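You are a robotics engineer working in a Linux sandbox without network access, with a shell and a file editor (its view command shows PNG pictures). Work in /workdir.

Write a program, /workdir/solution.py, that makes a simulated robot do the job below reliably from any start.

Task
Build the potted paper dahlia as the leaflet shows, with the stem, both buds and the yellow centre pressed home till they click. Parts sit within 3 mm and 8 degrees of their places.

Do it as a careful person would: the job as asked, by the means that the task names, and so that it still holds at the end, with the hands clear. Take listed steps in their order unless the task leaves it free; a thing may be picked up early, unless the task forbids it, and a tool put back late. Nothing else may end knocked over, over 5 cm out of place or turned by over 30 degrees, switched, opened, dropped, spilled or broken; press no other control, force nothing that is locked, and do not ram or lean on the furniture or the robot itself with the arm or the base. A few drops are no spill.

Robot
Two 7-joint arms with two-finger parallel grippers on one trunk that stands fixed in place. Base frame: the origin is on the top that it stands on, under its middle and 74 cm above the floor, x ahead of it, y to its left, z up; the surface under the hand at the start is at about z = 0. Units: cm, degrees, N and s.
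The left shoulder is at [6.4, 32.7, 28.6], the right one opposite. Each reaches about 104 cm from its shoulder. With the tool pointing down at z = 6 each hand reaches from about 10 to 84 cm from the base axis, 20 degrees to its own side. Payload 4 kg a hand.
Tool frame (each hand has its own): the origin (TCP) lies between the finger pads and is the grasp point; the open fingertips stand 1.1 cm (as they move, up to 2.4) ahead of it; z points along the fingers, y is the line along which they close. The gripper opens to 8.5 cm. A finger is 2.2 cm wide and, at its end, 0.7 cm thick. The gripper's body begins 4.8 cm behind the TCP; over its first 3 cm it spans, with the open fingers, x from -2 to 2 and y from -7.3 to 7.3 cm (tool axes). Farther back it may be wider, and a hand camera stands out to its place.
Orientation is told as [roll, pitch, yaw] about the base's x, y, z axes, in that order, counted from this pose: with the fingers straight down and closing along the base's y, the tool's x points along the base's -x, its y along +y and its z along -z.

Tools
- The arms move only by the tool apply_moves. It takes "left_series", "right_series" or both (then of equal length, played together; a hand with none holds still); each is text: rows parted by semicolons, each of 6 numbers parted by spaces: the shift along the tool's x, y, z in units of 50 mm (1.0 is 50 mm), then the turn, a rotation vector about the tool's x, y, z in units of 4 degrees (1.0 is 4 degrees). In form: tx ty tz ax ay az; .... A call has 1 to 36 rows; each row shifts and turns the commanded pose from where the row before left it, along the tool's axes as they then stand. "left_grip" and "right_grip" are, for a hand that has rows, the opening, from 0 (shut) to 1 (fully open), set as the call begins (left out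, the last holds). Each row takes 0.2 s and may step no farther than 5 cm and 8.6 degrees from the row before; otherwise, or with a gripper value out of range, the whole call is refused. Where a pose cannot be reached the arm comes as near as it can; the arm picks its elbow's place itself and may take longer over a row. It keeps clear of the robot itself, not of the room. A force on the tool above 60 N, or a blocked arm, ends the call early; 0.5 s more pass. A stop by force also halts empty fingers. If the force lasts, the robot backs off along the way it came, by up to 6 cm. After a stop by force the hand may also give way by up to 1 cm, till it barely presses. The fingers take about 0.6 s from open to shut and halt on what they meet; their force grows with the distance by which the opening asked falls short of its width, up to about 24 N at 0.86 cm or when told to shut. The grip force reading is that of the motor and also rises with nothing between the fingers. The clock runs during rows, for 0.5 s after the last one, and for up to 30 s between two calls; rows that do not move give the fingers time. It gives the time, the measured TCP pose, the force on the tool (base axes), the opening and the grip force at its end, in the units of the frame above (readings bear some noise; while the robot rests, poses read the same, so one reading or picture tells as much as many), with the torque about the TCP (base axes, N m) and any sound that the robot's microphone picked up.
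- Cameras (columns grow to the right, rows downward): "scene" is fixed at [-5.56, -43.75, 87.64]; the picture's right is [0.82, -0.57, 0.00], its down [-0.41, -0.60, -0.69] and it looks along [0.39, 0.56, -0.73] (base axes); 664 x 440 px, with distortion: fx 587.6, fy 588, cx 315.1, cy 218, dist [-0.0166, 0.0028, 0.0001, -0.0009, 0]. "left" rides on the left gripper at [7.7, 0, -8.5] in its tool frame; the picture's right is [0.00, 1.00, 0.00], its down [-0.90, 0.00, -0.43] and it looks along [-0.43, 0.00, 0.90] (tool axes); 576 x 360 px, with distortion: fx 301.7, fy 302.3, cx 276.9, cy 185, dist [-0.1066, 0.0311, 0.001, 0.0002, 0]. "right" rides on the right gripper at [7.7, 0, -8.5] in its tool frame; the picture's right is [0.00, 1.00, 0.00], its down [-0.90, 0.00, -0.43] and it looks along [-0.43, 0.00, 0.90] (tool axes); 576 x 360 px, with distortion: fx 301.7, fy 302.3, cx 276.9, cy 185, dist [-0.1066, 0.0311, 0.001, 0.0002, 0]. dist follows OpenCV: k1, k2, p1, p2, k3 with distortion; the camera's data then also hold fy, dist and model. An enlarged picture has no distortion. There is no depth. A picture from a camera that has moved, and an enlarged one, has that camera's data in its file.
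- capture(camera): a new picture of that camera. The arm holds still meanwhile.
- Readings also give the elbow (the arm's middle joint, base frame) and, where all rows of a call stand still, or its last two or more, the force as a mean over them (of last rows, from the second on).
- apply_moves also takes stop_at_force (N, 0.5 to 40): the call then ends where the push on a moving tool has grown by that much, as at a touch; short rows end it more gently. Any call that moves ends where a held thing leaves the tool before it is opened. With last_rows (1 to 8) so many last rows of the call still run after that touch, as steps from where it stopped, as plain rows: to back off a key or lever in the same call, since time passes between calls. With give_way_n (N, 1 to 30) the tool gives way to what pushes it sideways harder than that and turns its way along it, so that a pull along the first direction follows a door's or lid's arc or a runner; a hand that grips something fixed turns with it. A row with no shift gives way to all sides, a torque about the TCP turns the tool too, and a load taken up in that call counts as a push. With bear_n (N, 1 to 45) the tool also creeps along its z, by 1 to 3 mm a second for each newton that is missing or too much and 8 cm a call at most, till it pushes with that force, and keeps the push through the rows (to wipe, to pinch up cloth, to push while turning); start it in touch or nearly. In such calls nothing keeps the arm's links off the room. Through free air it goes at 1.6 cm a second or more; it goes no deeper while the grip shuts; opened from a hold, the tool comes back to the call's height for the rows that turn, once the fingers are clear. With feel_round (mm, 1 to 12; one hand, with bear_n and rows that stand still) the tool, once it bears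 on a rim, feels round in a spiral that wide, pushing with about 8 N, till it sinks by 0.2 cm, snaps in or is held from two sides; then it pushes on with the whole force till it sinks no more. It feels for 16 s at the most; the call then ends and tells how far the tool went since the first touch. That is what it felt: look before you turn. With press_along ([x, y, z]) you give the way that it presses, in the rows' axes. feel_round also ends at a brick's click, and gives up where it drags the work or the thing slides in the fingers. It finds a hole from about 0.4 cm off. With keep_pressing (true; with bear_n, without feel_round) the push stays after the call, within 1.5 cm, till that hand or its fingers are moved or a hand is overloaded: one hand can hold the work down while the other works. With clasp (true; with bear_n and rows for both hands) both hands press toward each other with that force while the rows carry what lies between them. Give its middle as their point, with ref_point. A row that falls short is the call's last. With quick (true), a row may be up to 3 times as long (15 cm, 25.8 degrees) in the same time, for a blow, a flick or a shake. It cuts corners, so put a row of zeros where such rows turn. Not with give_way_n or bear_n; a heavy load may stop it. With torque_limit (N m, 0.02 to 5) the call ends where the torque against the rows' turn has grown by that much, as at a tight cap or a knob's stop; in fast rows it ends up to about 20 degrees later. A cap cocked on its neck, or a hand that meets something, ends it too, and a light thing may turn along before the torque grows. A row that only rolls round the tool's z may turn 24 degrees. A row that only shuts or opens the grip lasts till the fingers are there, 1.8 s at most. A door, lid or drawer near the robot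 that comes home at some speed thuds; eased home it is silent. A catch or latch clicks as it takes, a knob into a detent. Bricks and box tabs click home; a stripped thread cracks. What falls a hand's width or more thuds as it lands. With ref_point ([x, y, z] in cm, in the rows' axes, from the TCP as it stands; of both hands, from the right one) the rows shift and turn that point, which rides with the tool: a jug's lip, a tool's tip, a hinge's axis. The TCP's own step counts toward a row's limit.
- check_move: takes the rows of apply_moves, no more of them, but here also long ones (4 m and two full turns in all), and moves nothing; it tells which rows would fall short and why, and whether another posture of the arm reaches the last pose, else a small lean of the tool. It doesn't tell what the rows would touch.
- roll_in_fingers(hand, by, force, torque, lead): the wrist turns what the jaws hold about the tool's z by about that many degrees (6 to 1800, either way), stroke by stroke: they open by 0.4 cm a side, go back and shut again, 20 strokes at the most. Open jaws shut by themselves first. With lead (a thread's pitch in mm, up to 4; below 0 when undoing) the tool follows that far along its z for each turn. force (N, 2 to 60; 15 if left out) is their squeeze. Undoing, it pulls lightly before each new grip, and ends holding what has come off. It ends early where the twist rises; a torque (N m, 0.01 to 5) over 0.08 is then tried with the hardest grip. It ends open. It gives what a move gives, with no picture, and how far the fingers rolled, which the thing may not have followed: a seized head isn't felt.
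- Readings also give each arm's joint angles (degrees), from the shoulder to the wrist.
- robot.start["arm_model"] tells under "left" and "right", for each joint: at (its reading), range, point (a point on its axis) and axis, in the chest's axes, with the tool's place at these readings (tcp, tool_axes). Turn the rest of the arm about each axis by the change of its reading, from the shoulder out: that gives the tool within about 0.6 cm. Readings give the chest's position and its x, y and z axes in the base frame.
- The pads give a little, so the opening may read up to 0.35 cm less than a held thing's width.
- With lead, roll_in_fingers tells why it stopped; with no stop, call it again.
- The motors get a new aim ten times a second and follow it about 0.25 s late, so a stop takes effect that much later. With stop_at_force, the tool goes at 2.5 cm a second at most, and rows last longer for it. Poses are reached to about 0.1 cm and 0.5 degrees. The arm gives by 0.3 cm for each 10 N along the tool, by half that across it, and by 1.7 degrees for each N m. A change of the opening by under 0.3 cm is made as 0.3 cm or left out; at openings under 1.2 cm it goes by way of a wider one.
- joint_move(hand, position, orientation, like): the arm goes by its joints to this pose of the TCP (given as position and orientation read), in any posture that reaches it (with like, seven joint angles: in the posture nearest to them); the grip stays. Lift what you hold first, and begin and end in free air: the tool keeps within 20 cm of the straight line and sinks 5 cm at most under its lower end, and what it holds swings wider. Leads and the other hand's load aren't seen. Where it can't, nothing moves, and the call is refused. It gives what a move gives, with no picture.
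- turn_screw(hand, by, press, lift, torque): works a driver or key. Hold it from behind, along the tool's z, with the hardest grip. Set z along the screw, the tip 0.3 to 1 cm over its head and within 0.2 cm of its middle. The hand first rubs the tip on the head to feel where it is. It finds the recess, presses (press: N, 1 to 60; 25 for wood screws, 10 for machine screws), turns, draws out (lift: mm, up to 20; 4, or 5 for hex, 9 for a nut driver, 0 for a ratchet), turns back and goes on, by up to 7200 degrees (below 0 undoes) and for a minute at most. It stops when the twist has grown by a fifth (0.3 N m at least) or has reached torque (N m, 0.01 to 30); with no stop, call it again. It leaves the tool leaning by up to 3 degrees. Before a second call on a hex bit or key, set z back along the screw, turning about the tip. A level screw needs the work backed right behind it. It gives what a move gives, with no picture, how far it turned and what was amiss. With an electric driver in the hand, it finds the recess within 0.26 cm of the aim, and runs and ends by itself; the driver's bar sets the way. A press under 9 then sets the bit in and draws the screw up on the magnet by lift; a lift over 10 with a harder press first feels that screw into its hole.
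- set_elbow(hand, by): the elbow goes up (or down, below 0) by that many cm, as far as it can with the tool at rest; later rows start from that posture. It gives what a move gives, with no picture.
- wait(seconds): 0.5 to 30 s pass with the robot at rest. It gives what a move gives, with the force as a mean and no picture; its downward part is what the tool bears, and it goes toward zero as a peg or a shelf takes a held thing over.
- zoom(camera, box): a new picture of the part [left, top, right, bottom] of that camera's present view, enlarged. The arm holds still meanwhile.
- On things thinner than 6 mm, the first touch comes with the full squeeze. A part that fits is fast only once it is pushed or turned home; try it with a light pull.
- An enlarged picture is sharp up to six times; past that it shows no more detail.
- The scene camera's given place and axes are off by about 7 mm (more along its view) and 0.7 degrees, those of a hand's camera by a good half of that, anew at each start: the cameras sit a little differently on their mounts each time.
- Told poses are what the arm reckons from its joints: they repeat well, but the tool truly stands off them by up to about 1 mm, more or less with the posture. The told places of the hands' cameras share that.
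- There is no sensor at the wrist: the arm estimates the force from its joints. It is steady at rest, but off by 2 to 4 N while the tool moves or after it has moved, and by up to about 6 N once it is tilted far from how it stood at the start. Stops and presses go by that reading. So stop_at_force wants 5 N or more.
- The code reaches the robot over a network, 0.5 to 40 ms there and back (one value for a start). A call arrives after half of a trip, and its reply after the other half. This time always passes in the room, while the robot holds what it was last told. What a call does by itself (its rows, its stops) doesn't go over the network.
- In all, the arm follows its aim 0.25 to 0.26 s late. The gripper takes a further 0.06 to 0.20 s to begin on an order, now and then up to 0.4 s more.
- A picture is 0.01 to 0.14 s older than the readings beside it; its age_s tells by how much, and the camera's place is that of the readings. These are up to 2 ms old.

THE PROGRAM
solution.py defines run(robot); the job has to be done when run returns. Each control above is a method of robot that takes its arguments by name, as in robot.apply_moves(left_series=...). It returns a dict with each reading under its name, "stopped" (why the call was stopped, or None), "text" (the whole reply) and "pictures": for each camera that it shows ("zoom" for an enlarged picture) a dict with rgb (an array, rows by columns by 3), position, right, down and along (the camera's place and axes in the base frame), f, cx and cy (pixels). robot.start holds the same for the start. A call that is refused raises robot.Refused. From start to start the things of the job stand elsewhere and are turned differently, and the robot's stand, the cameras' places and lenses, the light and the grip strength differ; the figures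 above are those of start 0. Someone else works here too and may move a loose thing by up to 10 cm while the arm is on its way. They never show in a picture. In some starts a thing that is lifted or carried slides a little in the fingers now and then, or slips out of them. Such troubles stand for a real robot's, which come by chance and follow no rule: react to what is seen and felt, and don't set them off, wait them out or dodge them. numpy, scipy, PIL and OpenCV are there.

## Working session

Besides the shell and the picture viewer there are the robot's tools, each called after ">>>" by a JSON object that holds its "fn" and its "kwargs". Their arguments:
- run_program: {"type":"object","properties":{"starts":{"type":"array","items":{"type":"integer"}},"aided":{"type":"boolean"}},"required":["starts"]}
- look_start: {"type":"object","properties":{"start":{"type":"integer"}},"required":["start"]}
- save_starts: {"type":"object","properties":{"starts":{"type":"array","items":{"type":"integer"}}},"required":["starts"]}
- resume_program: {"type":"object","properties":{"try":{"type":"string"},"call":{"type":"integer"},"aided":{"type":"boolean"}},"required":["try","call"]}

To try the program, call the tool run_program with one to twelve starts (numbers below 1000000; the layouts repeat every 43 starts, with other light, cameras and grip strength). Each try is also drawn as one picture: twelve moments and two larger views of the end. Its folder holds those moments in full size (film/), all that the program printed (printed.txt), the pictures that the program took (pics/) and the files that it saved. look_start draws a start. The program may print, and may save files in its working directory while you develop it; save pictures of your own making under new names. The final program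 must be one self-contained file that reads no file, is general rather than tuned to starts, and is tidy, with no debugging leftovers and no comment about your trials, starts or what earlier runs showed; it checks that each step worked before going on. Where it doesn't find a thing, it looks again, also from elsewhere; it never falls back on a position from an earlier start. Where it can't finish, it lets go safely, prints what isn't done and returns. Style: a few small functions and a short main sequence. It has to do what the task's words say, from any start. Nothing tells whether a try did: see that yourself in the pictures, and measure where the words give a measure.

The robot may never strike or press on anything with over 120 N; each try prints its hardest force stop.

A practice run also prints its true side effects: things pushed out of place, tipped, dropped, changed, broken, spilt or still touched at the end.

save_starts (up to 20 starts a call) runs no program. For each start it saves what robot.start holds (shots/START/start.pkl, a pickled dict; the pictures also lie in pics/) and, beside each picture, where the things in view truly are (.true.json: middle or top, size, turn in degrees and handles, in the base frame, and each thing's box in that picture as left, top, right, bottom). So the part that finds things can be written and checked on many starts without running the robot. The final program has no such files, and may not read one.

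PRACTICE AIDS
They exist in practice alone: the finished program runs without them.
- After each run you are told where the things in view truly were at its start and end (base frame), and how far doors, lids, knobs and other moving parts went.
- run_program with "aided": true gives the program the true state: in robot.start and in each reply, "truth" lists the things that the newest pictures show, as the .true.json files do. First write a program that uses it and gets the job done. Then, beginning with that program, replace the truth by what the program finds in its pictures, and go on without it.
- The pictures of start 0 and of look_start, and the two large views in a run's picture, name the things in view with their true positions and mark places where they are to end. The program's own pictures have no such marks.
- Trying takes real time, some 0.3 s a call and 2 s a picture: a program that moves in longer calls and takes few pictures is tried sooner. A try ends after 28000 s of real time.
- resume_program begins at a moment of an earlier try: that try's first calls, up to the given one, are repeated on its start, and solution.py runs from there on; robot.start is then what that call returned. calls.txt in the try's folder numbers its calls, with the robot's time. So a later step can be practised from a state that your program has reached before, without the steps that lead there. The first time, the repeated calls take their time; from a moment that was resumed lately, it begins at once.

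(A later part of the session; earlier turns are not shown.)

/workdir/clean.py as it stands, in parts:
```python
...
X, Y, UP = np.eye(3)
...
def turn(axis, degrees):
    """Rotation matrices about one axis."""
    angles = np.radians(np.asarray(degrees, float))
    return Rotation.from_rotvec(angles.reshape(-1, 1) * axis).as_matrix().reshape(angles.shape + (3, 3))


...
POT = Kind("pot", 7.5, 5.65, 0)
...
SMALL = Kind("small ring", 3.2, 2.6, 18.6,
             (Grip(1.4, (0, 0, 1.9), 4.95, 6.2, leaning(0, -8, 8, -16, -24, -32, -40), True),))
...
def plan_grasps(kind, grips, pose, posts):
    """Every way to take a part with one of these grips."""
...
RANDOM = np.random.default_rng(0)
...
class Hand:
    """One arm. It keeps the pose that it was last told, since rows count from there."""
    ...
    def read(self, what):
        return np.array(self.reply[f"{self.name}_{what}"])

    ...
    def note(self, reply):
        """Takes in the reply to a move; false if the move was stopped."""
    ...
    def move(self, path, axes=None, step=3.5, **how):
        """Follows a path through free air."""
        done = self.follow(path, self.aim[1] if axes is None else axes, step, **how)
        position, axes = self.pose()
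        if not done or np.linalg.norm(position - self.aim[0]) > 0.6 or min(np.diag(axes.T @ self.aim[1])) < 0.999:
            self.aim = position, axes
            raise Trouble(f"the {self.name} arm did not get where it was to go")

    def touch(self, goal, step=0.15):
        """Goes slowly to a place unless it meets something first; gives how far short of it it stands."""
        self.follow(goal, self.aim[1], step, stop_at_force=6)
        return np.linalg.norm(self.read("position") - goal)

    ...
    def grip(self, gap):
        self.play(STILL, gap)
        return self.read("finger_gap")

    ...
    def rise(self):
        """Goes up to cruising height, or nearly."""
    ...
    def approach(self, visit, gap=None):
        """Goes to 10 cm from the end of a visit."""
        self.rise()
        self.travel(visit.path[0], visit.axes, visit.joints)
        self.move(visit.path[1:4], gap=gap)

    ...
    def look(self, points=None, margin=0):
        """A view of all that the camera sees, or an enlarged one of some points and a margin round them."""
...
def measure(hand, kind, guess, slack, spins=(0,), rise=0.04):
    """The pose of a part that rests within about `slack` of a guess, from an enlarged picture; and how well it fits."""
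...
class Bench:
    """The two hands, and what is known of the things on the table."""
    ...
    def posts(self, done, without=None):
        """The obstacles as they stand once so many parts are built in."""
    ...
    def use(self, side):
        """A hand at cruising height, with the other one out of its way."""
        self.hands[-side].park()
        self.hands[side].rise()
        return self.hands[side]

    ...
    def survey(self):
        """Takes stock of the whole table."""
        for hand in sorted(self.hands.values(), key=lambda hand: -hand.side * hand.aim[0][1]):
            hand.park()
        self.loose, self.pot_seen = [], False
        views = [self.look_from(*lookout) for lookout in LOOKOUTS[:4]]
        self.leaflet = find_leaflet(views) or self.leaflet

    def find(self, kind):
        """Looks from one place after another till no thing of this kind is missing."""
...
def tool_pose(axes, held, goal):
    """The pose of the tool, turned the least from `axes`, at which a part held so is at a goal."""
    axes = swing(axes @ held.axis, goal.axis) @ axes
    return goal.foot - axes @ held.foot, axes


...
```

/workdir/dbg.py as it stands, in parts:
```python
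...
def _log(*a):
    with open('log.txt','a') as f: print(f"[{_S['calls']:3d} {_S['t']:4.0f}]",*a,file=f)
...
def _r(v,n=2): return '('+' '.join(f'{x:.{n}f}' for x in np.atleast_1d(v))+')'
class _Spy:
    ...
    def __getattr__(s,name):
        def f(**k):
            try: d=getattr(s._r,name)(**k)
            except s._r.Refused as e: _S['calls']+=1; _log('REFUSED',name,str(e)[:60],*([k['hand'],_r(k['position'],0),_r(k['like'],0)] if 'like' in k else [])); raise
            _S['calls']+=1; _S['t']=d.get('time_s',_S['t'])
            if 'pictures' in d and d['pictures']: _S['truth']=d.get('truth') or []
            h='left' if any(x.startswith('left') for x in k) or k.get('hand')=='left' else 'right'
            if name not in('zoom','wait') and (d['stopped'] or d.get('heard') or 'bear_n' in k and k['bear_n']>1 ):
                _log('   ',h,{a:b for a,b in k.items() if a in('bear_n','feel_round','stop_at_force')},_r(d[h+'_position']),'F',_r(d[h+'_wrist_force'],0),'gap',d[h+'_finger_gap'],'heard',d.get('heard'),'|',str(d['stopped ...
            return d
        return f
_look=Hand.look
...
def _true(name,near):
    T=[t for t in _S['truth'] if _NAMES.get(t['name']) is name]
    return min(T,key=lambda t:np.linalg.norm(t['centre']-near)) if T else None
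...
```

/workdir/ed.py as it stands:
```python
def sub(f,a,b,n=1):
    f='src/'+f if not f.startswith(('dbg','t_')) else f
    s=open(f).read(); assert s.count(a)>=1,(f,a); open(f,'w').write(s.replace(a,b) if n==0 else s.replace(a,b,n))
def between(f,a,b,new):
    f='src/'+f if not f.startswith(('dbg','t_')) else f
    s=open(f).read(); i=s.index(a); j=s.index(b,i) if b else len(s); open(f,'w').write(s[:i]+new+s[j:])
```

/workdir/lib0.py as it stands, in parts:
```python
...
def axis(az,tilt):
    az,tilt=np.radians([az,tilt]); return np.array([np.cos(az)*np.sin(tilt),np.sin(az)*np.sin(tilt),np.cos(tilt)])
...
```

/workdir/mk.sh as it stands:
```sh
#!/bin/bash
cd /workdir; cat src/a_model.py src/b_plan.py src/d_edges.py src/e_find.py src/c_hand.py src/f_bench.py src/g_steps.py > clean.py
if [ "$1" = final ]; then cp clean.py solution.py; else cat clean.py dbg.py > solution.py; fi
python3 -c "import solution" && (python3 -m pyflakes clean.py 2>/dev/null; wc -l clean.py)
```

```bash
cd /workdir && python3 - <<'EOF'
from ed import *
sub('dbg.py',"            return d\n        return f","            if name in('zoom','wait') and d.get('heard'): _log('    heard in',name,d['heard'])\n            return d\n        return f")
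EOF
cat > x7.py <<'EOF'
def _run(robot):
    bench=Bench(robot); bench.survey(); bench.find(POT); bench.find(SMALL)
    part=[p for p in bench.loose if p.kind is SMALL][0]; grip=SMALL.grips[0]
    g=min((g for g in plan_grasps(SMALL,SMALL.grips,part.pose,bench.posts(0,part)) if not g.held.axis[0]),key=by_cost)
    hand=bench.use(g.visit.side); hand.approach(g.visit,grip.opening); pose=part.pose; held=g.held
    for rel in (0,10,20,25,30,35,40,30):
        pose,q=measure(hand,SMALL,pose,.3); t=_true(SMALL,pose.foot)
        A=g.visit.axes; yaw=np.degrees(np.arctan2(A[1,1],A[0,1])); d=(t['yaw']+rel-yaw+30)%60-30
        position,axes=tool_pose(turn(UP,d)@A,held,pose); hand.move(position+4*UP,axes)
        pose,q=measure(hand,SMALL,pose,.15); position,axes=tool_pose(axes,held,pose)
        hand.move(position+2*UP); hand.touch(position,step=.5); out=[]
        for asked in 4.95-np.arange(.32,1.2,.13):
            hand.grip(5.25); hand.grip(asked); f0=hand.read('finger_force'); hand.reply=hand.robot.wait(seconds=.5)
            out.append(f"{hand.read('finger_gap'):.2f}/{f0:.0f}/{hand.read('finger_force'):.0f}")
            if hand.read('finger_force')>11: break
        hand.look(); t0=_true(SMALL,pose.foot); P0=hand.pose()[0]
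        hand.move(position+2*UP); hand.robot.wait(seconds=10); hand.look(); t1=_true(SMALL,pose.foot)
        _log('EXP rel',rel,'after',f"{(yaw+d-t0['yaw'])%60:.0f}",' '.join(out),'creep',_r((np.array(t1['centre'])-hand.pose()[0]-t0['centre']+P0)@axes),'tilt',t1['tilt'])
        hand.touch(position+.1*UP,step=.5); hand.grip(grip.opening); hand.move(position+8*UP)
    _log('EXP',t1)
    hand.rise()
EOF
./mk.sh; cat clean.py dbg.py x7.py > solution.py
```

```text
1184 clean.py
```

>>> {"fn": "run_program", "kwargs": {"starts": [2085,1048,2097], "aided": true}}

```text
start 2085: the program ran to its end; ended at 320 s after 234 calls; force stops 0; side effects: dahlia small broken; picture: runs/043_start2085/film.png
truly, at the start (base frame, cm): plaster-filled pot middle [29.8, 14.4, 3.8], turned -80.0 degrees; leaf ring middle [7.9, 48.1, 0.7], turned 97.0 degrees; large petal ring middle [20.3, -9.5, 1.3], turned -166.0 degrees; medium petal ring middle [25.9, 37.2, 1.6], turned 93.0 degrees; small petal ring middle [17.3, 20.9, 1.6], turned -138.0 degrees; dahlia stem middle [39.0, -7.6, 8.6], turned -90.0 degrees; dahlia bud middle [45.7, 14.5, 0.8], turned 104.0 degrees; dahlia bud middle [27.8, 3.3, 0.8], turned -52.0 degrees; dahlia centre middle [40.6, 8.3, 1.0], turned 99.0 degrees; ribbon reel middle [58.5, 66.5, 1.1], turned -90.0 degrees; drilled block middle [39.0, -7.6, 1.4], turned -90.0 degrees; leaflet middle [63.1, 21.9, 13.3], turned -84.0 degrees; crepe fold middle [67.0, 65.0, 1.8], turned -89.0 degrees; crepe fold middle [67.0, 65.0, 0.6], turned -94.0 degrees; ribbon reel middle [56.5, 73.5, 1.1], turned -90.0 degrees; ribbon reel middle [51.0, 79.0, 1.1], turned -90.0 degrees
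truly, at the end (base frame, cm): plaster-filled pot middle [29.8, 14.4, 3.8], turned -80.0 degrees; leaf ring middle [7.9, 48.1, 0.7], turned 97.0 degrees; large petal ring middle [20.3, -9.5, 1.3], turned -166.0 degrees; medium petal ring middle [25.9, 37.2, 1.6], turned 93.0 degrees; small petal ring middle [17.2, 20.6, 1.6], turned -127.0 degrees; dahlia stem middle [39.0, -7.6, 8.6], turned -90.0 degrees; dahlia bud middle [45.7, 14.5, 0.8], turned 104.0 degrees; dahlia bud middle [27.8, 3.3, 0.8], turned -52.0 degrees; dahlia centre middle [40.6, 8.3, 1.0], turned 99.0 degrees

start 1048: the program ran to its end; ended at 310 s after 245 calls; force stops 0; side effects: none; picture: runs/043_start1048/film.png
truly, at the start (base frame, cm): plaster-filled pot middle [34.3, -1.4, 3.8], turned 100.0 degrees; leaf ring middle [26.5, 34.8, 0.7], turned -99.0 degrees; large petal ring middle [14.6, -15.9, 1.3], turned 2.0 degrees; medium petal ring middle [42.1, 16.2, 1.6], turned 174.0 degrees; small petal ring middle [49.5, -9.4, 1.6], turned -172.0 degrees; dahlia stem middle [35.1, -24.3, 8.6], turned -92.0 degrees; dahlia bud middle [30.6, 12.1, 0.8], turned -119.0 degrees; dahlia bud middle [50.5, -20.6, 0.8], turned -45.0 degrees; dahlia centre middle [22.3, 6.1, 1.0], turned 21.0 degrees; leaflet middle [65.8, 7.6, 13.3], turned -92.0 degrees; drilled block middle [35.1, -24.3, 1.4], turned -92.0 degrees
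truly, at the end (base frame, cm): plaster-filled pot middle [34.3, -1.4, 3.8], turned 100.0 degrees; leaf ring middle [26.5, 34.8, 0.7], turned -99.0 degrees; large petal ring middle [14.6, -15.9, 1.3], turned 2.0 degrees; medium petal ring middle [42.1, 16.2, 1.6], turned 174.0 degrees; small petal ring middle [49.6, -9.4, 1.6], turned -167.0 degrees; dahlia stem middle [35.1, -24.3, 8.6], turned -92.0 degrees; dahlia bud middle [30.6, 12.1, 0.8], turned -119.0 degrees; dahlia bud middle [50.5, -20.6, 0.8], turned -45.0 degrees; dahlia centre middle [22.3, 6.1, 1.0], turned 21.0 degrees; leaflet middle [65.8, 7.6, 13.3], turned -92.0 degrees; drilled block middle [35.1, -24.3, 1.4], turned -92.0 degrees

start 2097: the program ran to its end; ended at 366 s after 285 calls; force stops 0; side effects: none; picture: runs/043_start2097/film.png
truly, at the start (base frame, cm): plaster-filled pot middle [13.7, 18.6, 3.8], turned -9.0 degrees; leaf ring middle [42.4, 38.4, 0.7], turned -86.0 degrees; large petal ring middle [15.1, -4.6, 1.3], turned -12.0 degrees; medium petal ring middle [30.7, 20.6, 1.6], turned 178.0 degrees; small petal ring middle [41.8, 15.6, 1.6], turned 128.0 degrees; dahlia stem middle [40.0, -14.0, 8.6], turned -77.0 degrees; dahlia bud middle [31.1, -21.7, 0.8], turned 91.0 degrees; dahlia bud middle [34.2, 0.5, 0.8], turned -79.0 degrees; dahlia centre middle [54.4, -11.9, 1.0], turned -89.0 degrees; drilled block middle [40.0, -14.0, 1.4], turned -77.0 degrees; leaflet middle [67.4, 18.8, 13.3], turned -86.0 degrees; dye tub middle [72.0, -26.5, 2.7], turned -115.0 degrees; dye tub middle [74.0, -21.0, 2.7], turned -80.0 degrees
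truly, at the end (base frame, cm): plaster-filled pot middle [13.7, 18.6, 3.8], turned -9.0 degrees; leaf ring middle [42.4, 38.4, 0.7], turned -86.0 degrees; large petal ring middle [15.1, -4.6, 1.3], turned -12.0 degrees; medium petal ring middle [30.7, 20.6, 1.6], turned 178.0 degrees; small petal ring middle [41.7, 15.5, 1.6], turned 138.0 degrees; dahlia stem middle [40.0, -14.0, 8.6], turned -77.0 degrees; dahlia bud middle [31.1, -21.7, 0.8], turned 91.0 degrees; dahlia bud middle [34.2, 0.5, 0.8], turned -79.0 degrees; dahlia centre middle [54.4, -11.9, 1.0], turned -89.0 degrees; leaflet middle [67.4, 18.8, 13.3], turned -86.0 degrees
```

```bash
cd /workdir && for d in runs/043_*; do echo $d; grep -E "EXP|heard [a-z]|heard in|Error" $d/log.txt | cut -c1-220; done
```

```text
runs/043_start1048
[ 64   83] EXP rel 0 after 0 4.97/12/12 creep (0.11 0.07 -0.01) tilt 0
[ 82  108] EXP rel 10 after 11 4.92/9/9 4.88/14/15 creep (-0.09 -0.05 -0.06) tilt 0
[109  141] EXP rel 20 after 22 4.65/25/0 4.55/0/0 4.53/4/3 4.49/6/5 4.44/11/11 creep (0.00 0.04 0.04) tilt 0
[136  173] EXP rel 25 after 26 4.65/0/0 4.55/0/0 4.49/3/3 4.49/5/5 4.44/12/11 creep (0.10 -0.03 -0.01) tilt 0
[163  206] EXP rel 30 after 27 4.65/0/0 4.55/1/1 4.53/3/3 4.53/6/6 4.44/12/12 creep (0.08 0.04 0.01) tilt 1
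[190  240] EXP rel 35 after 33 4.67/0/1 4.65/3/4 4.65/5/6 4.55/8/10 4.55/17/17 creep (-0.12 -0.01 0.02) tilt 1
[214  270] EXP rel 40 after 38 4.71/2/2 4.71/5/4 4.67/10/10 4.65/15/15 creep (0.02 0.11 0.04) tilt 0
[241  304] EXP rel 30 after 28 4.60/0/0 4.55/1/1 4.53/3/4 4.49/5/5 4.44/12/12 creep (-0.02 0.04 -0.03) tilt 0
[244  307] EXP {'name': 'small petal ring', 'centre': [49.6, -9.4, 3.6], 'size': [5.1, 5.0, 3.2], 'yaw': -167.0, 'tilt': 0, 'foot_top_z': [2.0, 5.2]}
runs/043_start2085
[ 59   99] EXP rel 0 after 0 4.97/12/12 creep (0.03 -0.06 0.01) tilt 1
[ 74  121] EXP rel 10 after 11 4.91/12/12 creep (-0.03 0.01 -0.05) tilt 1
[ 95  149] EXP rel 20 after 20 4.81/5/4 4.75/9/9 4.72/15/15 creep (-0.03 -0.06 0.05) tilt 0
[119  178] EXP rel 25 after 26 4.72/2/1 4.68/5/5 4.61/12/11 4.61/15/15 creep (0.03 0.03 0.04) tilt 0
[133  192]     heard in wait crack
[149  215] EXP rel 30 after 27 4.75/1/1 4.48/34/0 4.45/2/1 4.39/6/6 4.36/10/9 4.36/15/15 creep (0.03 0.01 0.02) tilt 0
[176  248] EXP rel 35 after 30 4.64/0/0 4.55/0/1 4.52/3/3 4.45/6/5 4.39/12/13 creep (-0.04 0.03 -0.05) tilt 0
[200  278] EXP rel 40 after 39 4.68/0/0 4.64/3/3 4.61/6/6 4.55/12/12 creep (0.04 -0.01 0.00) tilt 0
[230  314] EXP rel 30 after 28 4.64/0/0 4.55/0/0 4.48/2/2 4.39/5/5 4.36/10/10 4.36/15/15 creep (0.04 0.09 -0.02) tilt 0
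[233  318] EXP {'name': 'small petal ring', 'centre': [17.2, 20.5, 3.7], 'size': [5.1, 5.0, 3.2], 'yaw': -128.0, 'tilt': 0, 'foot_top_z': [2.1, 5.3]}
runs/043_start2097
[ 83  115] EXP rel 0 after 2 4.87/4/4 4.85/6/6 4.85/10/9 4.80/11/11 4.75/13/14 creep (0.01 0.03 0.04) tilt 1
[107  145] EXP rel 10 after 9 4.75/2/2 4.75/4/4 4.73/8/8 4.68/11/11 creep (-0.00 -0.07 -0.09) tilt 0
[131  175] EXP rel 20 after 20 4.87/5/6 4.87/8/8 4.85/11/11 4.85/13/13 creep (-0.07 0.00 0.03) tilt 0
[158  210] EXP rel 25 after 25 4.75/2/2 4.73/3/3 4.73/8/8 4.68/11/11 4.68/13/13 creep (0.04 0.05 -0.02) tilt 0
[191  250] EXP rel 30 after 26 4.68/0/1 4.51/8/0 4.56/2/3 4.51/6/6 4.49/8/8 4.49/11/11 4.49/13/14 creep (-0.05 0.14 0.05) tilt 0
[221  288] EXP rel 35 after 32 4.73/1/1 4.68/2/2 4.68/3/3 4.61/8/8 4.61/9/9 4.56/13/13 creep (-0.00 0.02 -0.04) tilt 1
[248  320] EXP rel 40 after 38 4.75/1/2 4.75/3/4 4.73/6/6 4.73/9/9 4.68/13/14 creep (-0.00 0.07 -0.06) tilt 1
[281  360] EXP rel 30 after 27 4.63/0/0 4.61/0/1 4.56/3/3 4.56/6/6 4.51/8/8 4.49/11/11 4.49/13/13 creep (-0.01 0.00 -0.07) tilt 0
[284  364] EXP {'name': 'small petal ring', 'centre': [41.6, 15.5, 3.6], 'size': [5.1, 5.0, 3.2], 'yaw': 138.0, 'tilt': 0, 'foot_top_z': [1.9, 5.2]}
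```

```bash
cd /workdir && for d in runs/043_*; do echo $d; grep -E "left the tool|heard in|EXP rel" $d/log.txt | cut -c1-150 | grep -B1 -A1 -E "left the|heard in"; done; sed -n 125,138p runs/043_start2085/calls.txt; grep -h "squeezed" runs/0{30,31,38,41,42}_*/log.txt | wc -l;  grep -h -E "gap [2-9].*left the tool" runs/0{30,31,38,39,40,41,42}_*/log.txt | cut -c1-120
```

```text
runs/043_start1048
runs/043_start2085
[119  178] EXP rel 25 after 26 4.72/2/1 4.68/5/5 4.61/12/11 4.61/15/15 creep (0.03 0.03 0.04) tilt 0
[133  192]     heard in wait crack
[149  215] EXP rel 30 after 27 4.75/1/1 4.48/34/0 4.45/2/1 4.39/6/6 4.36/10/9 4.36/15/15 creep (0.03 0.01 0.02) tilt 0
runs/043_start2097
125 183.0 s zoom
126 184.0 s apply_moves
127 185.3 s apply_moves
128 186.4 s apply_moves
129 187.4 s apply_moves
130 188.4 s wait
131 189.3 s apply_moves
132 191.0 s apply_moves
133 192.0 s wait
134 192.9 s apply_moves
135 193.8 s apply_moves
136 194.8 s wait
137 196.1 s apply_moves
138 197.2 s apply_moves
212
[281  519]     right {} (29.28 26.15 3.42) F (-1 -1 0) gap 4.89 heard None | stopped in row 1 (right hand): the held thi
[284  523]     right {} (29.27 26.15 3.45) F (-2 -1 1) gap 4.65 heard None | stopped in row 1 (right hand): the held thi
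[268  523]     right {} (49.61 -9.44 3.37) F (0 1 1) gap 4.67 heard None | stopped in row 1 (right hand): the held thing
[219  426]     right {} (12.25 12.99 3.27) F (-1 0 2) gap 4.67 heard None | stopped in row 1 (right hand): the held thin
[280  471]     right {} (33.12 11.29 39.00) F (-1 0 0) gap 4.39 heard thud | stopped (right hand): the held thing left t
[249  462]     right {} (17.35 14.75 3.38) F (0 -2 1) gap 4.67 heard None | stopped in row 1 (right hand): the held thin
```

```bash
cd /workdir && cat > x8.py <<'EOF'
def _run(robot):
    hand=Hand(robot,-1); odd=[]; t=0
    for i in range(150):
        asked=4.63-.13*(i%4)
        for a in (5.25,asked):
            t=hand.reply['time_s']; hand.grip(a); r=hand.reply
            if hand.read('finger_force')>3 or r['time_s']-t>1.45 or abs(hand.read('finger_gap')-a)>.1: odd.append(f"{i}:{a:.2f} dt {r['time_s']-t:.1f} gap {hand.read('finger_gap')} F {hand.read('finger_force')}")
    _log('EXP',len(odd),odd[:14])
EOF
cat clean.py dbg.py x8.py > solution.py
```

```text
(no output)
```

>>> {"fn": "run_program", "kwargs": {"starts": [2085], "aided": true}}

```text
start 2085: the program ran to its end; ended at 283 s after 300 calls; force stops 0; side effects: none; picture: runs/044_start2085/film.png
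truly, at the start (base frame, cm): plaster-filled pot middle [29.8, 14.4, 3.8], turned -80.0 degrees; leaf ring middle [7.9, 48.1, 0.7], turned 97.0 degrees; large petal ring middle [20.3, -9.5, 1.3], turned -166.0 degrees; medium petal ring middle [25.9, 37.2, 1.6], turned 93.0 degrees; small petal ring middle [17.3, 20.9, 1.6], turned -138.0 degrees; dahlia stem middle [39.0, -7.6, 8.6], turned -90.0 degrees; dahlia bud middle [45.7, 14.5, 0.8], turned 104.0 degrees; dahlia bud middle [27.8, 3.3, 0.8], turned -52.0 degrees; dahlia centre middle [40.6, 8.3, 1.0], turned 99.0 degrees; ribbon reel middle [58.5, 66.5, 1.1], turned -90.0 degrees; drilled block middle [39.0, -7.6, 1.4], turned -90.0 degrees; leaflet middle [63.1, 21.9, 13.3], turned -84.0 degrees; crepe fold middle [67.0, 65.0, 1.8], turned -89.0 degrees; crepe fold middle [67.0, 65.0, 0.6], turned -94.0 degrees; ribbon reel middle [56.5, 73.5, 1.1], turned -90.0 degrees; ribbon reel middle [51.0, 79.0, 1.1], turned -90.0 degrees
truly, at the end (base frame, cm): plaster-filled pot middle [29.8, 14.4, 3.8], turned -80.0 degrees; leaf ring middle [7.9, 48.1, 0.7], turned 97.0 degrees; large petal ring middle [20.3, -9.5, 1.3], turned -166.0 degrees; medium petal ring middle [25.9, 37.2, 1.6], turned 93.0 degrees; small petal ring middle [17.3, 20.9, 1.6], turned -138.0 degrees; dahlia stem middle [39.0, -7.6, 8.6], turned -90.0 degrees; dahlia bud middle [45.7, 14.5, 0.8], turned 104.0 degrees; dahlia bud middle [27.8, 3.3, 0.8], turned -52.0 degrees; dahlia centre middle [40.6, 8.3, 1.0], turned 99.0 degrees; ribbon reel middle [58.5, 66.5, 1.1], turned -90.0 degrees; drilled block middle [39.0, -7.6, 1.4], turned -90.0 degrees; leaflet middle [63.1, 21.9, 13.3], turned -84.0 degrees; crepe fold middle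 [67.0, 65.0, 1.8], turned -89.0 degrees; crepe fold middle [67.0, 65.0, 0.6], turned -94.0 degrees; ribbon reel middle [56.5, 73.5, 1.1], turned -90.0 degrees; ribbon reel middle [51.0, 79.0, 1.1], turned -90.0 degrees
```

```bash
cd /workdir && cat runs/044_start2085/log.txt | cut -c1-900
```

```text
[300  284] EXP 0 []
[300  284] END real 236 cpu 1 pictures 0
```

```bash
cd /workdir && cat > x8.py <<'EOF'
def _run(robot):
    bench=Bench(robot); bench.survey(); bench.find(POT); bench.find(SMALL)
    part=[p for p in bench.loose if p.kind is SMALL][0]; grip=SMALL.grips[0]
    g=min((g for g in plan_grasps(SMALL,SMALL.grips,part.pose,bench.posts(0,part)) if not g.held.axis[0]),key=by_cost)
    hand=bench.use(g.visit.side); hand.approach(g.visit,grip.opening); pose=part.pose; held=g.held; n=0
    def G(a):
        t=hand.reply['time_s']; hand.grip(a); r=hand.reply
        return f"{a:.2f}>{hand.read('finger_gap'):.2f}/{hand.read('finger_force'):.0f}"+(f"[dt{r['time_s']-t:.1f}]" if r['time_s']-t>1.35 and a<5 else '')+('[STOP]' if r['stopped'] else '')
    def W():
        hand.reply=hand.robot.wait(seconds=.5); return f"{hand.read('finger_gap'):.2f}/{hand.read('finger_force'):.0f}"
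    for mode in 'ABABABABABABAB':
        rel=20+RANDOM.uniform(0,15)
        pose,q=measure(hand,SMALL,pose,.3); t=_true(SMALL,pose.foot)
        A=g.visit.axes; yaw=np.degrees(np.arctan2(A[1,1],A[0,1])); d=(t['yaw']+rel-yaw+30)%60-30
        position,axes=tool_pose(turn(UP,d)@A,held,pose); hand.move(position+2*UP,axes); hand.touch(position,step=.5); out=[]
        for rep in range(3):
            if mode=='A':
                for asked in (4.63,4.5,4.37):
                    G(5.25); out+=[G(asked),W()]
            else:
                G(5.25)
                for asked in (4.65,4.33): out+=[G(asked),W()]
            out.append('|')
        _log('EXP',mode,f'{rel:.0f}',' '.join(out))
        hand.grip(grip.opening); hand.move(position+5*UP)
    hand.rise()
EOF
cat clean.py dbg.py x8.py > solution.py
```

```text
(no output)
```

>>> {"fn": "run_program", "kwargs": {"starts": [2085,1048], "aided": true}}

```text
start 2085: the program ran to its end; ended at 438 s after 412 calls; force stops 0; side effects: dahlia small broken; picture: runs/045_start2085/film.png
truly, at the start (base frame, cm): plaster-filled pot middle [29.8, 14.4, 3.8], turned -80.0 degrees; leaf ring middle [7.9, 48.1, 0.7], turned 97.0 degrees; large petal ring middle [20.3, -9.5, 1.3], turned -166.0 degrees; medium petal ring middle [25.9, 37.2, 1.6], turned 93.0 degrees; small petal ring middle [17.3, 20.9, 1.6], turned -138.0 degrees; dahlia stem middle [39.0, -7.6, 8.6], turned -90.0 degrees; dahlia bud middle [45.7, 14.5, 0.8], turned 104.0 degrees; dahlia bud middle [27.8, 3.3, 0.8], turned -52.0 degrees; dahlia centre middle [40.6, 8.3, 1.0], turned 99.0 degrees; ribbon reel middle [58.5, 66.5, 1.1], turned -90.0 degrees; drilled block middle [39.0, -7.6, 1.4], turned -90.0 degrees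; leaflet middle [63.1, 21.9, 13.3], turned -84.0 degrees; crepe fold middle [67.0, 65.0, 1.8], turned -89.0 degrees; crepe fold middle [67.0, 65.0, 0.6], turned -94.0 degrees; ribbon reel middle [56.5, 73.5, 1.1], turned -90.0 degrees; ribbon reel middle [51.0, 79.0, 1.1], turned -90.0 degrees
truly, at the end (base frame, cm): plaster-filled pot middle [29.8, 14.4, 3.8], turned -80.0 degrees; leaf ring middle [7.9, 48.1, 0.7], turned 97.0 degrees; large petal ring middle [20.3, -9.5, 1.3], turned -166.0 degrees; medium petal ring middle [25.9, 37.2, 1.6], turned 93.0 degrees; small petal ring middle [17.4, 20.3, 1.6], turned -127.0 degrees; dahlia stem middle [39.0, -7.6, 8.6], turned -90.0 degrees; dahlia bud middle [45.7, 14.5, 0.8], turned 104.0 degrees; dahlia bud middle [27.8, 3.3, 0.8], turned -52.0 degrees; dahlia centre middle [40.6, 8.3, 1.0], turned 99.0 degrees

start 1048: the program ran to its end; ended at 421 s after 415 calls; force stops 0; side effects: dahlia small broken; picture: runs/045_start1048/film.png
truly, at the start (base frame, cm): plaster-filled pot middle [34.3, -1.4, 3.8], turned 100.0 degrees; leaf ring middle [26.5, 34.8, 0.7], turned -99.0 degrees; large petal ring middle [14.6, -15.9, 1.3], turned 2.0 degrees; medium petal ring middle [42.1, 16.2, 1.6], turned 174.0 degrees; small petal ring middle [49.5, -9.4, 1.6], turned -172.0 degrees; dahlia stem middle [35.1, -24.3, 8.6], turned -92.0 degrees; dahlia bud middle [30.6, 12.1, 0.8], turned -119.0 degrees; dahlia bud middle [50.5, -20.6, 0.8], turned -45.0 degrees; dahlia centre middle [22.3, 6.1, 1.0], turned 21.0 degrees; leaflet middle [65.8, 7.6, 13.3], turned -92.0 degrees; drilled block middle [35.1, -24.3, 1.4], turned -92.0 degrees
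truly, at the end (base frame, cm): plaster-filled pot middle [34.3, -1.4, 3.8], turned 100.0 degrees; leaf ring middle [26.5, 34.8, 0.7], turned -99.0 degrees; large petal ring middle [14.6, -15.9, 1.3], turned 2.0 degrees; medium petal ring middle [42.1, 16.2, 1.6], turned 174.0 degrees; small petal ring middle [49.6, -9.5, 1.6], turned -159.0 degrees; dahlia stem middle [35.1, -24.3, 8.6], turned -92.0 degrees; dahlia bud middle [30.6, 12.1, 0.8], turned -119.0 degrees; dahlia bud middle [50.5, -20.6, 0.8], turned -45.0 degrees; dahlia centre middle [22.3, 6.1, 1.0], turned 21.0 degrees; leaflet middle [65.8, 7.6, 13.3], turned -92.0 degrees; drilled block middle [35.1, -24.3, 1.4], turned -92.0 degrees
```

```bash
cd /workdir && for d in runs/045_*; do echo $d; grep -E "EXP|heard [a-z]|heard in|Error" $d/log.txt | grep -E "dt|STOP|heard|/[2-4][0-9]|Error" | cut -c12-260; grep "EXP B" $d/log.txt | head -3 | cut -c12-100; done
```

```text
runs/045_start1048
EXP B 31 4.65>4.67/0[dt2.0][STOP] 4.67/0 4.33>4.60/8 4.60/8 | 4.65>4.67/0 4.67/0 4.33>4.60/7 4.60/7 | 4.65>4.71/0 4.71/0 4.33>4.60/7 4.60/7 |
    right {} (49.54 -9.39 3.35) F (-1 0 3) gap 4.53 heard crack | stopped in row 1 (right hand): the held thing left the tool
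EXP A 35 4.63>4.71/2 4.71/2 4.50>4.67/4 4.67/5 4.37>4.60/8 4.60/7 | 4.63>4.67/2 4.67/1 4.50>4.53/0[dt1.7][STOP] 4.53/0 4.37>4.39/2 4.39/1 | 4.63>4.67/0 4.67/0 4.50>4.49/0 4.49/0 4.37>4.39/1 4.39/1 |
EXP B 31 4.65>4.67/0[dt2.0][STOP] 4.67/0 4.33>4.60/8 4.60/8 | 4.65>4.67/0 4.67/0 4.33>4.6
EXP B 23 4.65>4.67/0 4.67/0 4.33>4.39/2 4.39/2 | 4.65>4.65/0 4.65/0 4.33>4.39/1 4.39/0 | 
EXP B 30 4.65>4.67/0 4.67/0 4.33>4.39/3 4.39/2 | 4.65>4.67/0 4.67/0 4.33>4.39/1 4.39/1 | 
runs/045_start2085
EXP B 25 4.65>4.75/2 4.75/2 4.33>4.64/11[dt1.6] 4.64/12 | 4.65>4.72/1 4.72/2 4.33>4.61/14 4.61/14 | 4.65>4.68/2 4.68/2 4.33>4.61/15 4.61/14 |
    heard in wait crack
EXP A 34 4.63>4.81/4 4.81/4 4.50>4.72/10 4.72/10 4.37>4.72/16 4.72/15 | 4.63>4.52/31 4.61/0 4.50>4.52/0 4.52/0 4.37>4.45/0 4.45/1 | 4.63>4.64/0 4.64/0 4.50>4.52/0 4.52/0 4.37>4.45/2 4.45/2 |
EXP B 25 4.65>4.75/2 4.75/2 4.33>4.64/11[dt1.6] 4.64/12 | 4.65>4.72/1 4.72/2 4.33>4.61/14
EXP B 27 4.65>4.72/2 4.72/2 4.33>4.61/14 4.61/14 | 4.65>4.68/2 4.68/2 4.33>4.61/14 4.61/1
EXP B 22 4.65>4.68/0 4.68/0 4.33>4.39/1 4.39/0 | 4.65>4.68/0 4.68/0 4.33>4.36/2 4.36/2 | 
```

```bash
cd /workdir && cat > x8.py <<'EOF'
def _run(robot):
    bench=Bench(robot); bench.survey(); bench.find(POT); bench.find(SMALL)
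    part=[p for p in bench.loose if p.kind is SMALL][0]; grip=SMALL.grips[0]
    g=min((g for g in plan_grasps(SMALL,SMALL.grips,part.pose,bench.posts(0,part)) if not g.held.axis[0]),key=by_cost)
    hand=bench.use(g.visit.side); hand.approach(g.visit,grip.opening); pose=part.pose; held=g.held; n=0
    def G(a):
        t=hand.reply['time_s']; hand.grip(a); r=hand.reply
        return f"{a:.2f}>{hand.read('finger_gap'):.2f}/{hand.read('finger_force'):.0f}"+(f"[dt{r['time_s']-t:.1f}]" if r['time_s']-t>1.45 and a<5 else '')+('[STOP]' if r['stopped'] else '')
    def W():
        hand.reply=hand.robot.wait(seconds=.5); return f"{hand.read('finger_gap'):.2f}/{hand.read('finger_force'):.0f}"
    for i in range(12):
        rel=(0,10,20,25,30,35,40,28,32,22,26,34)[i]
        pose,q=measure(hand,SMALL,pose,.3); t=_true(SMALL,pose.foot)
        A=g.visit.axes; yaw=np.degrees(np.arctan2(A[1,1],A[0,1])); d=(t['yaw']+rel-yaw+30)%60-30
        position,axes=tool_pose(turn(UP,d)@A,held,pose); hand.move(position+2*UP,axes); hand.touch(position,step=.5); out=[]
        t0=hand.reply['time_s']
        r=hand.robot.roll_in_fingers(hand=hand.name,by=6,force=10); hand.note(r); P,B=hand.pose(); hand.aim=P,B
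        if i==0: _log('EXP',{k:v for k,v in r.items() if k not in('text','truth','pictures') and not k.startswith(('left','right','chest'))})
        w=hand.read('finger_gap'); out=[f"dt {r['time_s']-t0:.1f} gap {w} rolled {Rotation.from_matrix(axes.T@B).as_rotvec(degrees=True)[2]:.1f}",_r(P-position),G(max(min(w-1.15,4.63),4.1)),W()]
        hand.look(); t1=_true(SMALL,pose.foot)
        _log('EXP',f"abs {(yaw+d-t['yaw'])%180:.0f} -> {(np.degrees(np.arctan2(B[1,1],B[0,1]))-t1['yaw'])%180:.0f}",' '.join(out))
        hand.grip(grip.opening); hand.move(position+5*UP)
    hand.rise()
EOF
cat clean.py dbg.py x8.py > solution.py
```

```text
(no output)
```

>>> {"fn": "run_program", "kwargs": {"starts": [2085,2097], "aided": true}}

```text
start 2085: the program ran to its end; ended at 230 s after 158 calls; force stops 0; side effects: dahlia small broken; picture: runs/046_start2085/film.png
truly, at the start (base frame, cm): plaster-filled pot middle [29.8, 14.4, 3.8], turned -80.0 degrees; leaf ring middle [7.9, 48.1, 0.7], turned 97.0 degrees; large petal ring middle [20.3, -9.5, 1.3], turned -166.0 degrees; medium petal ring middle [25.9, 37.2, 1.6], turned 93.0 degrees; small petal ring middle [17.3, 20.9, 1.6], turned -138.0 degrees; dahlia stem middle [39.0, -7.6, 8.6], turned -90.0 degrees; dahlia bud middle [45.7, 14.5, 0.8], turned 104.0 degrees; dahlia bud middle [27.8, 3.3, 0.8], turned -52.0 degrees; dahlia centre middle [40.6, 8.3, 1.0], turned 99.0 degrees; ribbon reel middle [58.5, 66.5, 1.1], turned -90.0 degrees; drilled block middle [39.0, -7.6, 1.4], turned -90.0 degrees; leaflet middle [63.1, 21.9, 13.3], turned -84.0 degrees; crepe fold middle [67.0, 65.0, 1.8], turned -89.0 degrees; crepe fold middle [67.0, 65.0, 0.6], turned -94.0 degrees; ribbon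 reel middle [56.5, 73.5, 1.1], turned -90.0 degrees; ribbon reel middle [51.0, 79.0, 1.1], turned -90.0 degrees
truly, at the end (base frame, cm): plaster-filled pot middle [29.8, 14.4, 3.8], turned -80.0 degrees; leaf ring middle [7.9, 48.1, 0.7], turned 97.0 degrees; large petal ring middle [20.3, -9.5, 1.3], turned -166.0 degrees; medium petal ring middle [25.9, 37.2, 1.6], turned 93.0 degrees; small petal ring middle [17.6, 20.6, 1.6], turned -137.0 degrees; dahlia stem middle [39.0, -7.6, 8.6], turned -90.0 degrees; dahlia bud middle [45.7, 14.5, 0.8], turned 104.0 degrees; dahlia bud middle [27.8, 3.3, 0.8], turned -52.0 degrees; dahlia centre middle [40.6, 8.3, 1.0], turned 99.0 degrees

start 2097: the program ran to its end; ended at 220 s after 168 calls; force stops 0; side effects: dahlia small broken; picture: runs/046_start2097/film.png
truly, at the start (base frame, cm): plaster-filled pot middle [13.7, 18.6, 3.8], turned -9.0 degrees; leaf ring middle [42.4, 38.4, 0.7], turned -86.0 degrees; large petal ring middle [15.1, -4.6, 1.3], turned -12.0 degrees; medium petal ring middle [30.7, 20.6, 1.6], turned 178.0 degrees; small petal ring middle [41.8, 15.6, 1.6], turned 128.0 degrees; dahlia stem middle [40.0, -14.0, 8.6], turned -77.0 degrees; dahlia bud middle [31.1, -21.7, 0.8], turned 91.0 degrees; dahlia bud middle [34.2, 0.5, 0.8], turned -79.0 degrees; dahlia centre middle [54.4, -11.9, 1.0], turned -89.0 degrees; drilled block middle [40.0, -14.0, 1.4], turned -77.0 degrees; leaflet middle [67.4, 18.8, 13.3], turned -86.0 degrees; dye tub middle [72.0, -26.5, 2.7], turned -115.0 degrees; dye tub middle [74.0, -21.0, 2.7], turned -80.0 degrees
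truly, at the end (base frame, cm): plaster-filled pot middle [13.7, 18.6, 3.8], turned -9.0 degrees; leaf ring middle [42.4, 38.4, 0.7], turned -86.0 degrees; large petal ring middle [15.1, -4.6, 1.3], turned -12.0 degrees; medium petal ring middle [30.7, 20.6, 1.6], turned 178.0 degrees; small petal ring middle [41.2, 15.7, 1.6], turned 58.0 degrees; dahlia stem middle [40.0, -14.0, 8.6], turned -77.0 degrees; dahlia bud middle [31.1, -21.7, 0.8], turned 91.0 degrees; dahlia bud middle [34.2, 0.5, 0.8], turned -79.0 degrees; dahlia centre middle [54.4, -11.9, 1.0], turned -89.0 degrees; leaflet middle [67.4, 18.8, 13.3], turned -86.0 degrees
```

```bash
cd /workdir && for d in runs/046_*; do echo $d; grep -E "EXP|heard [a-z]|heard in|Error" $d/log.txt | cut -c12-300; done
```

```text
runs/046_start2085
    right {} (17.37 20.80 3.44) F (-2 0 -1) gap 5.11 heard crack | None
EXP {'stopped': None, 'time_s': 90.7, 'heard': 'crack', 'fingers rolled': 6.0, 'strokes': 1}
EXP abs 0 -> 180 dt 5.1 gap 5.11 rolled 6.2 (0.03 -0.03 0.12) 4.10>4.12/0 4.12/0
EXP abs 10 -> 10 dt 4.8 gap 4.72 rolled 5.9 (-0.04 -0.01 -0.01) 4.10>4.12/0 4.12/0
EXP abs 20 -> 17 dt 4.8 gap 4.48 rolled 5.8 (0.05 0.01 0.05) 4.10>4.09/0 4.09/0
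EXP abs 25 -> 17 dt 4.9 gap 4.03 rolled 5.9 (-0.01 -0.02 -0.01) 4.10>4.03/0 4.03/0
EXP abs 30 -> 16 dt 5.1 gap 3.89 rolled 6.3 (0.02 0.03 -0.05) 4.10>4.19/0 4.19/0
EXP abs 35 -> 179 dt 4.9 gap 4.09 rolled 5.7 (-0.09 -0.01 0.07) 4.10>4.09/0 4.09/0
EXP abs 160 -> 174 dt 4.9 gap 4.0 rolled 6.0 (0.04 0.09 -0.01) 4.10>4.00/0 4.00/0
EXP abs 28 -> 16 dt 5.1 gap 3.8 rolled 6.0 (0.02 -0.09 -0.05) 4.10>4.12/0 4.12/0
EXP abs 32 -> 12 dt 5.1 gap 3.76 rolled 6.1 (-0.03 0.02 0.01) 4.10>4.09/0 4.09/0
EXP abs 22 -> 15 dt 4.8 gap 3.8 rolled 6.1 (0.05 0.01 0.03) 4.10>4.12/0 4.12/0
EXP abs 146 -> 1 dt 5.1 gap 3.8 rolled 5.8 (0.01 -0.02 0.05) 4.10>4.09/0 4.09/0
EXP abs 34 -> 12 dt 4.8 gap 3.8 rolled 6.2 (-0.05 -0.03 -0.05) 4.10>4.12/0 4.12/0
runs/046_start2097
    left {} (41.77 15.68 3.30) F (2 0 1) gap 6.65 heard crack | None
EXP {'stopped': None, 'time_s': 88.7, 'heard': 'crack', 'fingers rolled': 6.0, 'strokes': 1}
EXP abs 60 -> 61 dt 4.8 gap 6.65 rolled 6.1 (0.01 0.00 -0.03) 4.63>4.63/0 4.63/0
EXP abs 70 -> 70 dt 4.9 gap 6.31 rolled 6.0 (-0.05 -0.01 0.01) 4.63>4.63/0 4.63/0
EXP abs 80 -> 80 dt 4.8 gap 6.43 rolled 6.1 (0.04 -0.01 0.08) 4.63>4.61/0 4.61/0
EXP abs 85 -> 84 dt 4.8 gap 6.41 rolled 5.7 (-0.02 0.01 -0.01) 4.63>4.68/0 4.68/0
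EXP abs 90 -> 90 dt 4.8 gap 6.36 rolled 6.1 (0.03 0.00 -0.08) 4.63>4.68/0 4.68/0
EXP abs 95 -> 94 dt 4.9 gap 6.31 rolled 5.7 (-0.02 0.02 0.10) 4.63>4.63/0 4.63/0
EXP abs 100 -> 101 dt 4.8 gap 6.17 rolled 6.3 (-0.01 0.01 -0.00) 4.63>4.68/0 4.68/0
EXP abs 88 -> 87 dt 4.8 gap 6.17 rolled 6.1 (0.02 -0.02 0.04) 4.63>4.68/0 4.68/0
EXP abs 92 -> 93 dt 4.8 gap 6.19 rolled 5.6 (0.05 -0.01 0.01) 4.63>4.68/0 4.68/0
EXP abs 82 -> 81 dt 4.8 gap 6.12 rolled 6.3 (-0.04 -0.00 -0.03) 4.63>4.63/0 4.63/0
EXP abs 86 -> 85 dt 4.9 gap 6.17 rolled 5.9 (0.00 -0.01 0.05) 4.63>4.63/0 4.63/0
EXP abs 94 -> 94 dt 4.8 gap 6.19 rolled 6.1 (0.00 0.04 0.02) 4.63>4.68/0 4.68/0
```

```bash
cd /workdir && cat > t26.py <<'EOF'
import glob,re,collections,numpy as np
R=[]; HS=[]
for f in sorted(glob.glob('runs/0[34]*/log.txt')):
    if f[5:8] not in ('038','041','042'): continue
    calls=[l.split()[-1] for l in open(f.replace('log','calls')) if l[0].isdigit()]
    S={1:[],-1:[]}; Q=[]; key=None
    for l in open(f):
        m=re.search(r'TAKE ([a-z ]+) (-?1) cost \S+ width (\S+)',l)
        if m: key=(m[1],int(m[2]),float(m[3]))
        m=re.search(r'grip v\d+ .* F (\S+) gap',l)
        if m and key[0] not in('bud','small ring'): S[key[1]].append(float(m[1]))
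        m=re.search(r'\[\s*(\d+).*squeezed gap (\S+) force (\S+)',l)
        if m:
            n=int(m[1]); k=0
            while calls[n-1-3*k]=='wait': k+=1
            Q.append((key,key[2]-.32-.13*(k-1),float(m[2]),float(m[3])))
    if S[1] and S[-1]: HS.append((np.median(S[1]),np.median(S[-1])))
    for key,asked,gap,F in Q:
        if S[key[1]]: R.append((key[2],np.median(S[key[1]]),asked,gap,F))
HS=np.array(HS); print('left/right',np.percentile(HS[:,0]/HS[:,1],[0,10,50,90,100]).round(2),'strength',HS.min(),HS.max())
R=np.array(R)
for w in (2.45,4.95,6.3):
    r=R[R[:,0]==w]
    if len(r): print(w,len(r),'short*S/F',np.percentile((r[:,3]-r[:,2])*r[:,1]/r[:,4],[0,10,50,90,100]).round(2),'gap',np.percentile(r[:,3],[0,10,25,50,75,90,100]).round(2))
r=R[R[:,0]==2.45]; A=np.c_[r[:,4]/r[:,1],np.ones(len(r))]; c=np.linalg.lstsq(A,r[:,2],rcond=None)[0]; print('bud asked =',c,(A@c-r[:,2]).std())
r=R[(R[:,0]==4.95)&(R[:,3]>4.58)]; A=np.c_[r[:,4]/r[:,1],np.ones(len(r))]; c=np.linalg.lstsq(A,r[:,3]-r[:,2],rcond=None)[0]; print('small short =',c,(A@c-r[:,3]+r[:,2]).std(),np.sort(r[:,3]))
EOF
python3 t26.py
```

```text
left/right [0.87 0.95 1.01 1.07 1.13] strength 20.9 45.0
2.45 79 short*S/F [0.15 0.31 0.98 1.27 1.43] gap [2.32 2.35 2.35 2.37 2.38 2.41 2.45]
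4.95 39 short*S/F [-1.72 -0.72  0.29  1.1   1.32] gap [4.28 4.45 4.67 4.8  4.85 4.88 4.98]
6.3 3 short*S/F [0.82 0.82 0.84 0.89 0.91] gap [5.99 5.99 6.   6.01 6.01 6.01 6.01]
bud asked = [-0.82454837  2.33426807] 0.13216869236324497
small short = [ 1.40686273 -0.34029177] 0.20255686558973235 [4.61 4.67 4.67 4.67 4.68 4.68 4.68 4.72 4.72 4.73 4.8  4.8  4.8  4.81
 4.81 4.83 4.84 4.84 4.84 4.84 4.84 4.85 4.85 4.87 4.88 4.88 4.88 4.88
 4.89 4.91 4.92 4.98]
```

```bash
cd /workdir && python3 - <<'EOF'
s=open('t26.py').read()
s=s.replace("calls=[l.split()[-1] for l in open(f.replace('log','calls')) if l[0].isdigit()]","C=[l.split() for l in open(f.replace('log','calls')) if l[0].isdigit()]; calls=[c[3] for c in C]; ends=[i for i,c in enumerate(calls) if c=='wait' and calls[i+3]!='wait']")
s=s.replace("n=int(m[1]); k=0","n=ends.pop(0)+1; k=0")
open('t26.py','w').write(s)
EOF
python3 t26.py
```

```text
left/right [0.87 0.95 1.01 1.07 1.13] strength 20.9 45.0
2.45 79 short*S/F [0.79 0.87 1.03 1.28 1.43] gap [2.32 2.35 2.35 2.37 2.38 2.41 2.45]
4.95 39 short*S/F [0.72 0.84 1.03 1.24 1.32] gap [4.28 4.45 4.67 4.8  4.85 4.88 4.98]
6.3 3 short*S/F [0.82 0.82 0.84 0.89 0.91] gap [5.99 5.99 6.   6.01 6.01 6.01 6.01]
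bud asked = [-0.72997329  2.23695847] 0.06394361915604493
small short = [0.80523608 0.09986935] 0.055895422954860635 [4.61 4.67 4.67 4.67 4.68 4.68 4.68 4.72 4.72 4.73 4.8  4.8  4.8  4.81
 4.81 4.83 4.84 4.84 4.84 4.84 4.84 4.85 4.85 4.87 4.88 4.88 4.88 4.88
 4.89 4.91 4.92 4.98]
```

```bash
cd /workdir && cat > x8.py <<'EOF'
def _run(robot):
    for side in (1,-1):
        hand=Hand(robot,side); out=[]
        for i in range(3):
            hand.grip(0); out.append((float(hand.read('finger_gap')),float(hand.read('finger_force')))); hand.reply=robot.wait(seconds=.5); out.append(float(hand.read('finger_force'))); hand.grip(8.5)
        _log('EXP',out)
EOF
cat clean.py dbg.py x8.py > solution.py; for r in 042_start2085 042_start2097 041_start1048; do grep -E "grip v.* (stem|leaf|large|centre)" runs/$r/log.txt | grep -oE "F [0-9.]+" | tr '\n' ' '; echo; done
```

```text
F 39.3 F 38.9 F 40.2 F 39.8 F 39.9 F 39.4 F 39.3 F 40.9 F 41.1 F 41.1 F 41.3 F 40.8 
F 21.1 F 21.4 F 22.6 F 22.9 F 20.5 F 19.7 F 22.7 F 22.0 F 22.9 
F 30.9 F 30.4 F 33.0 F 33.0 F 31.4 F 31.7 F 33.0 F 33.1 
```

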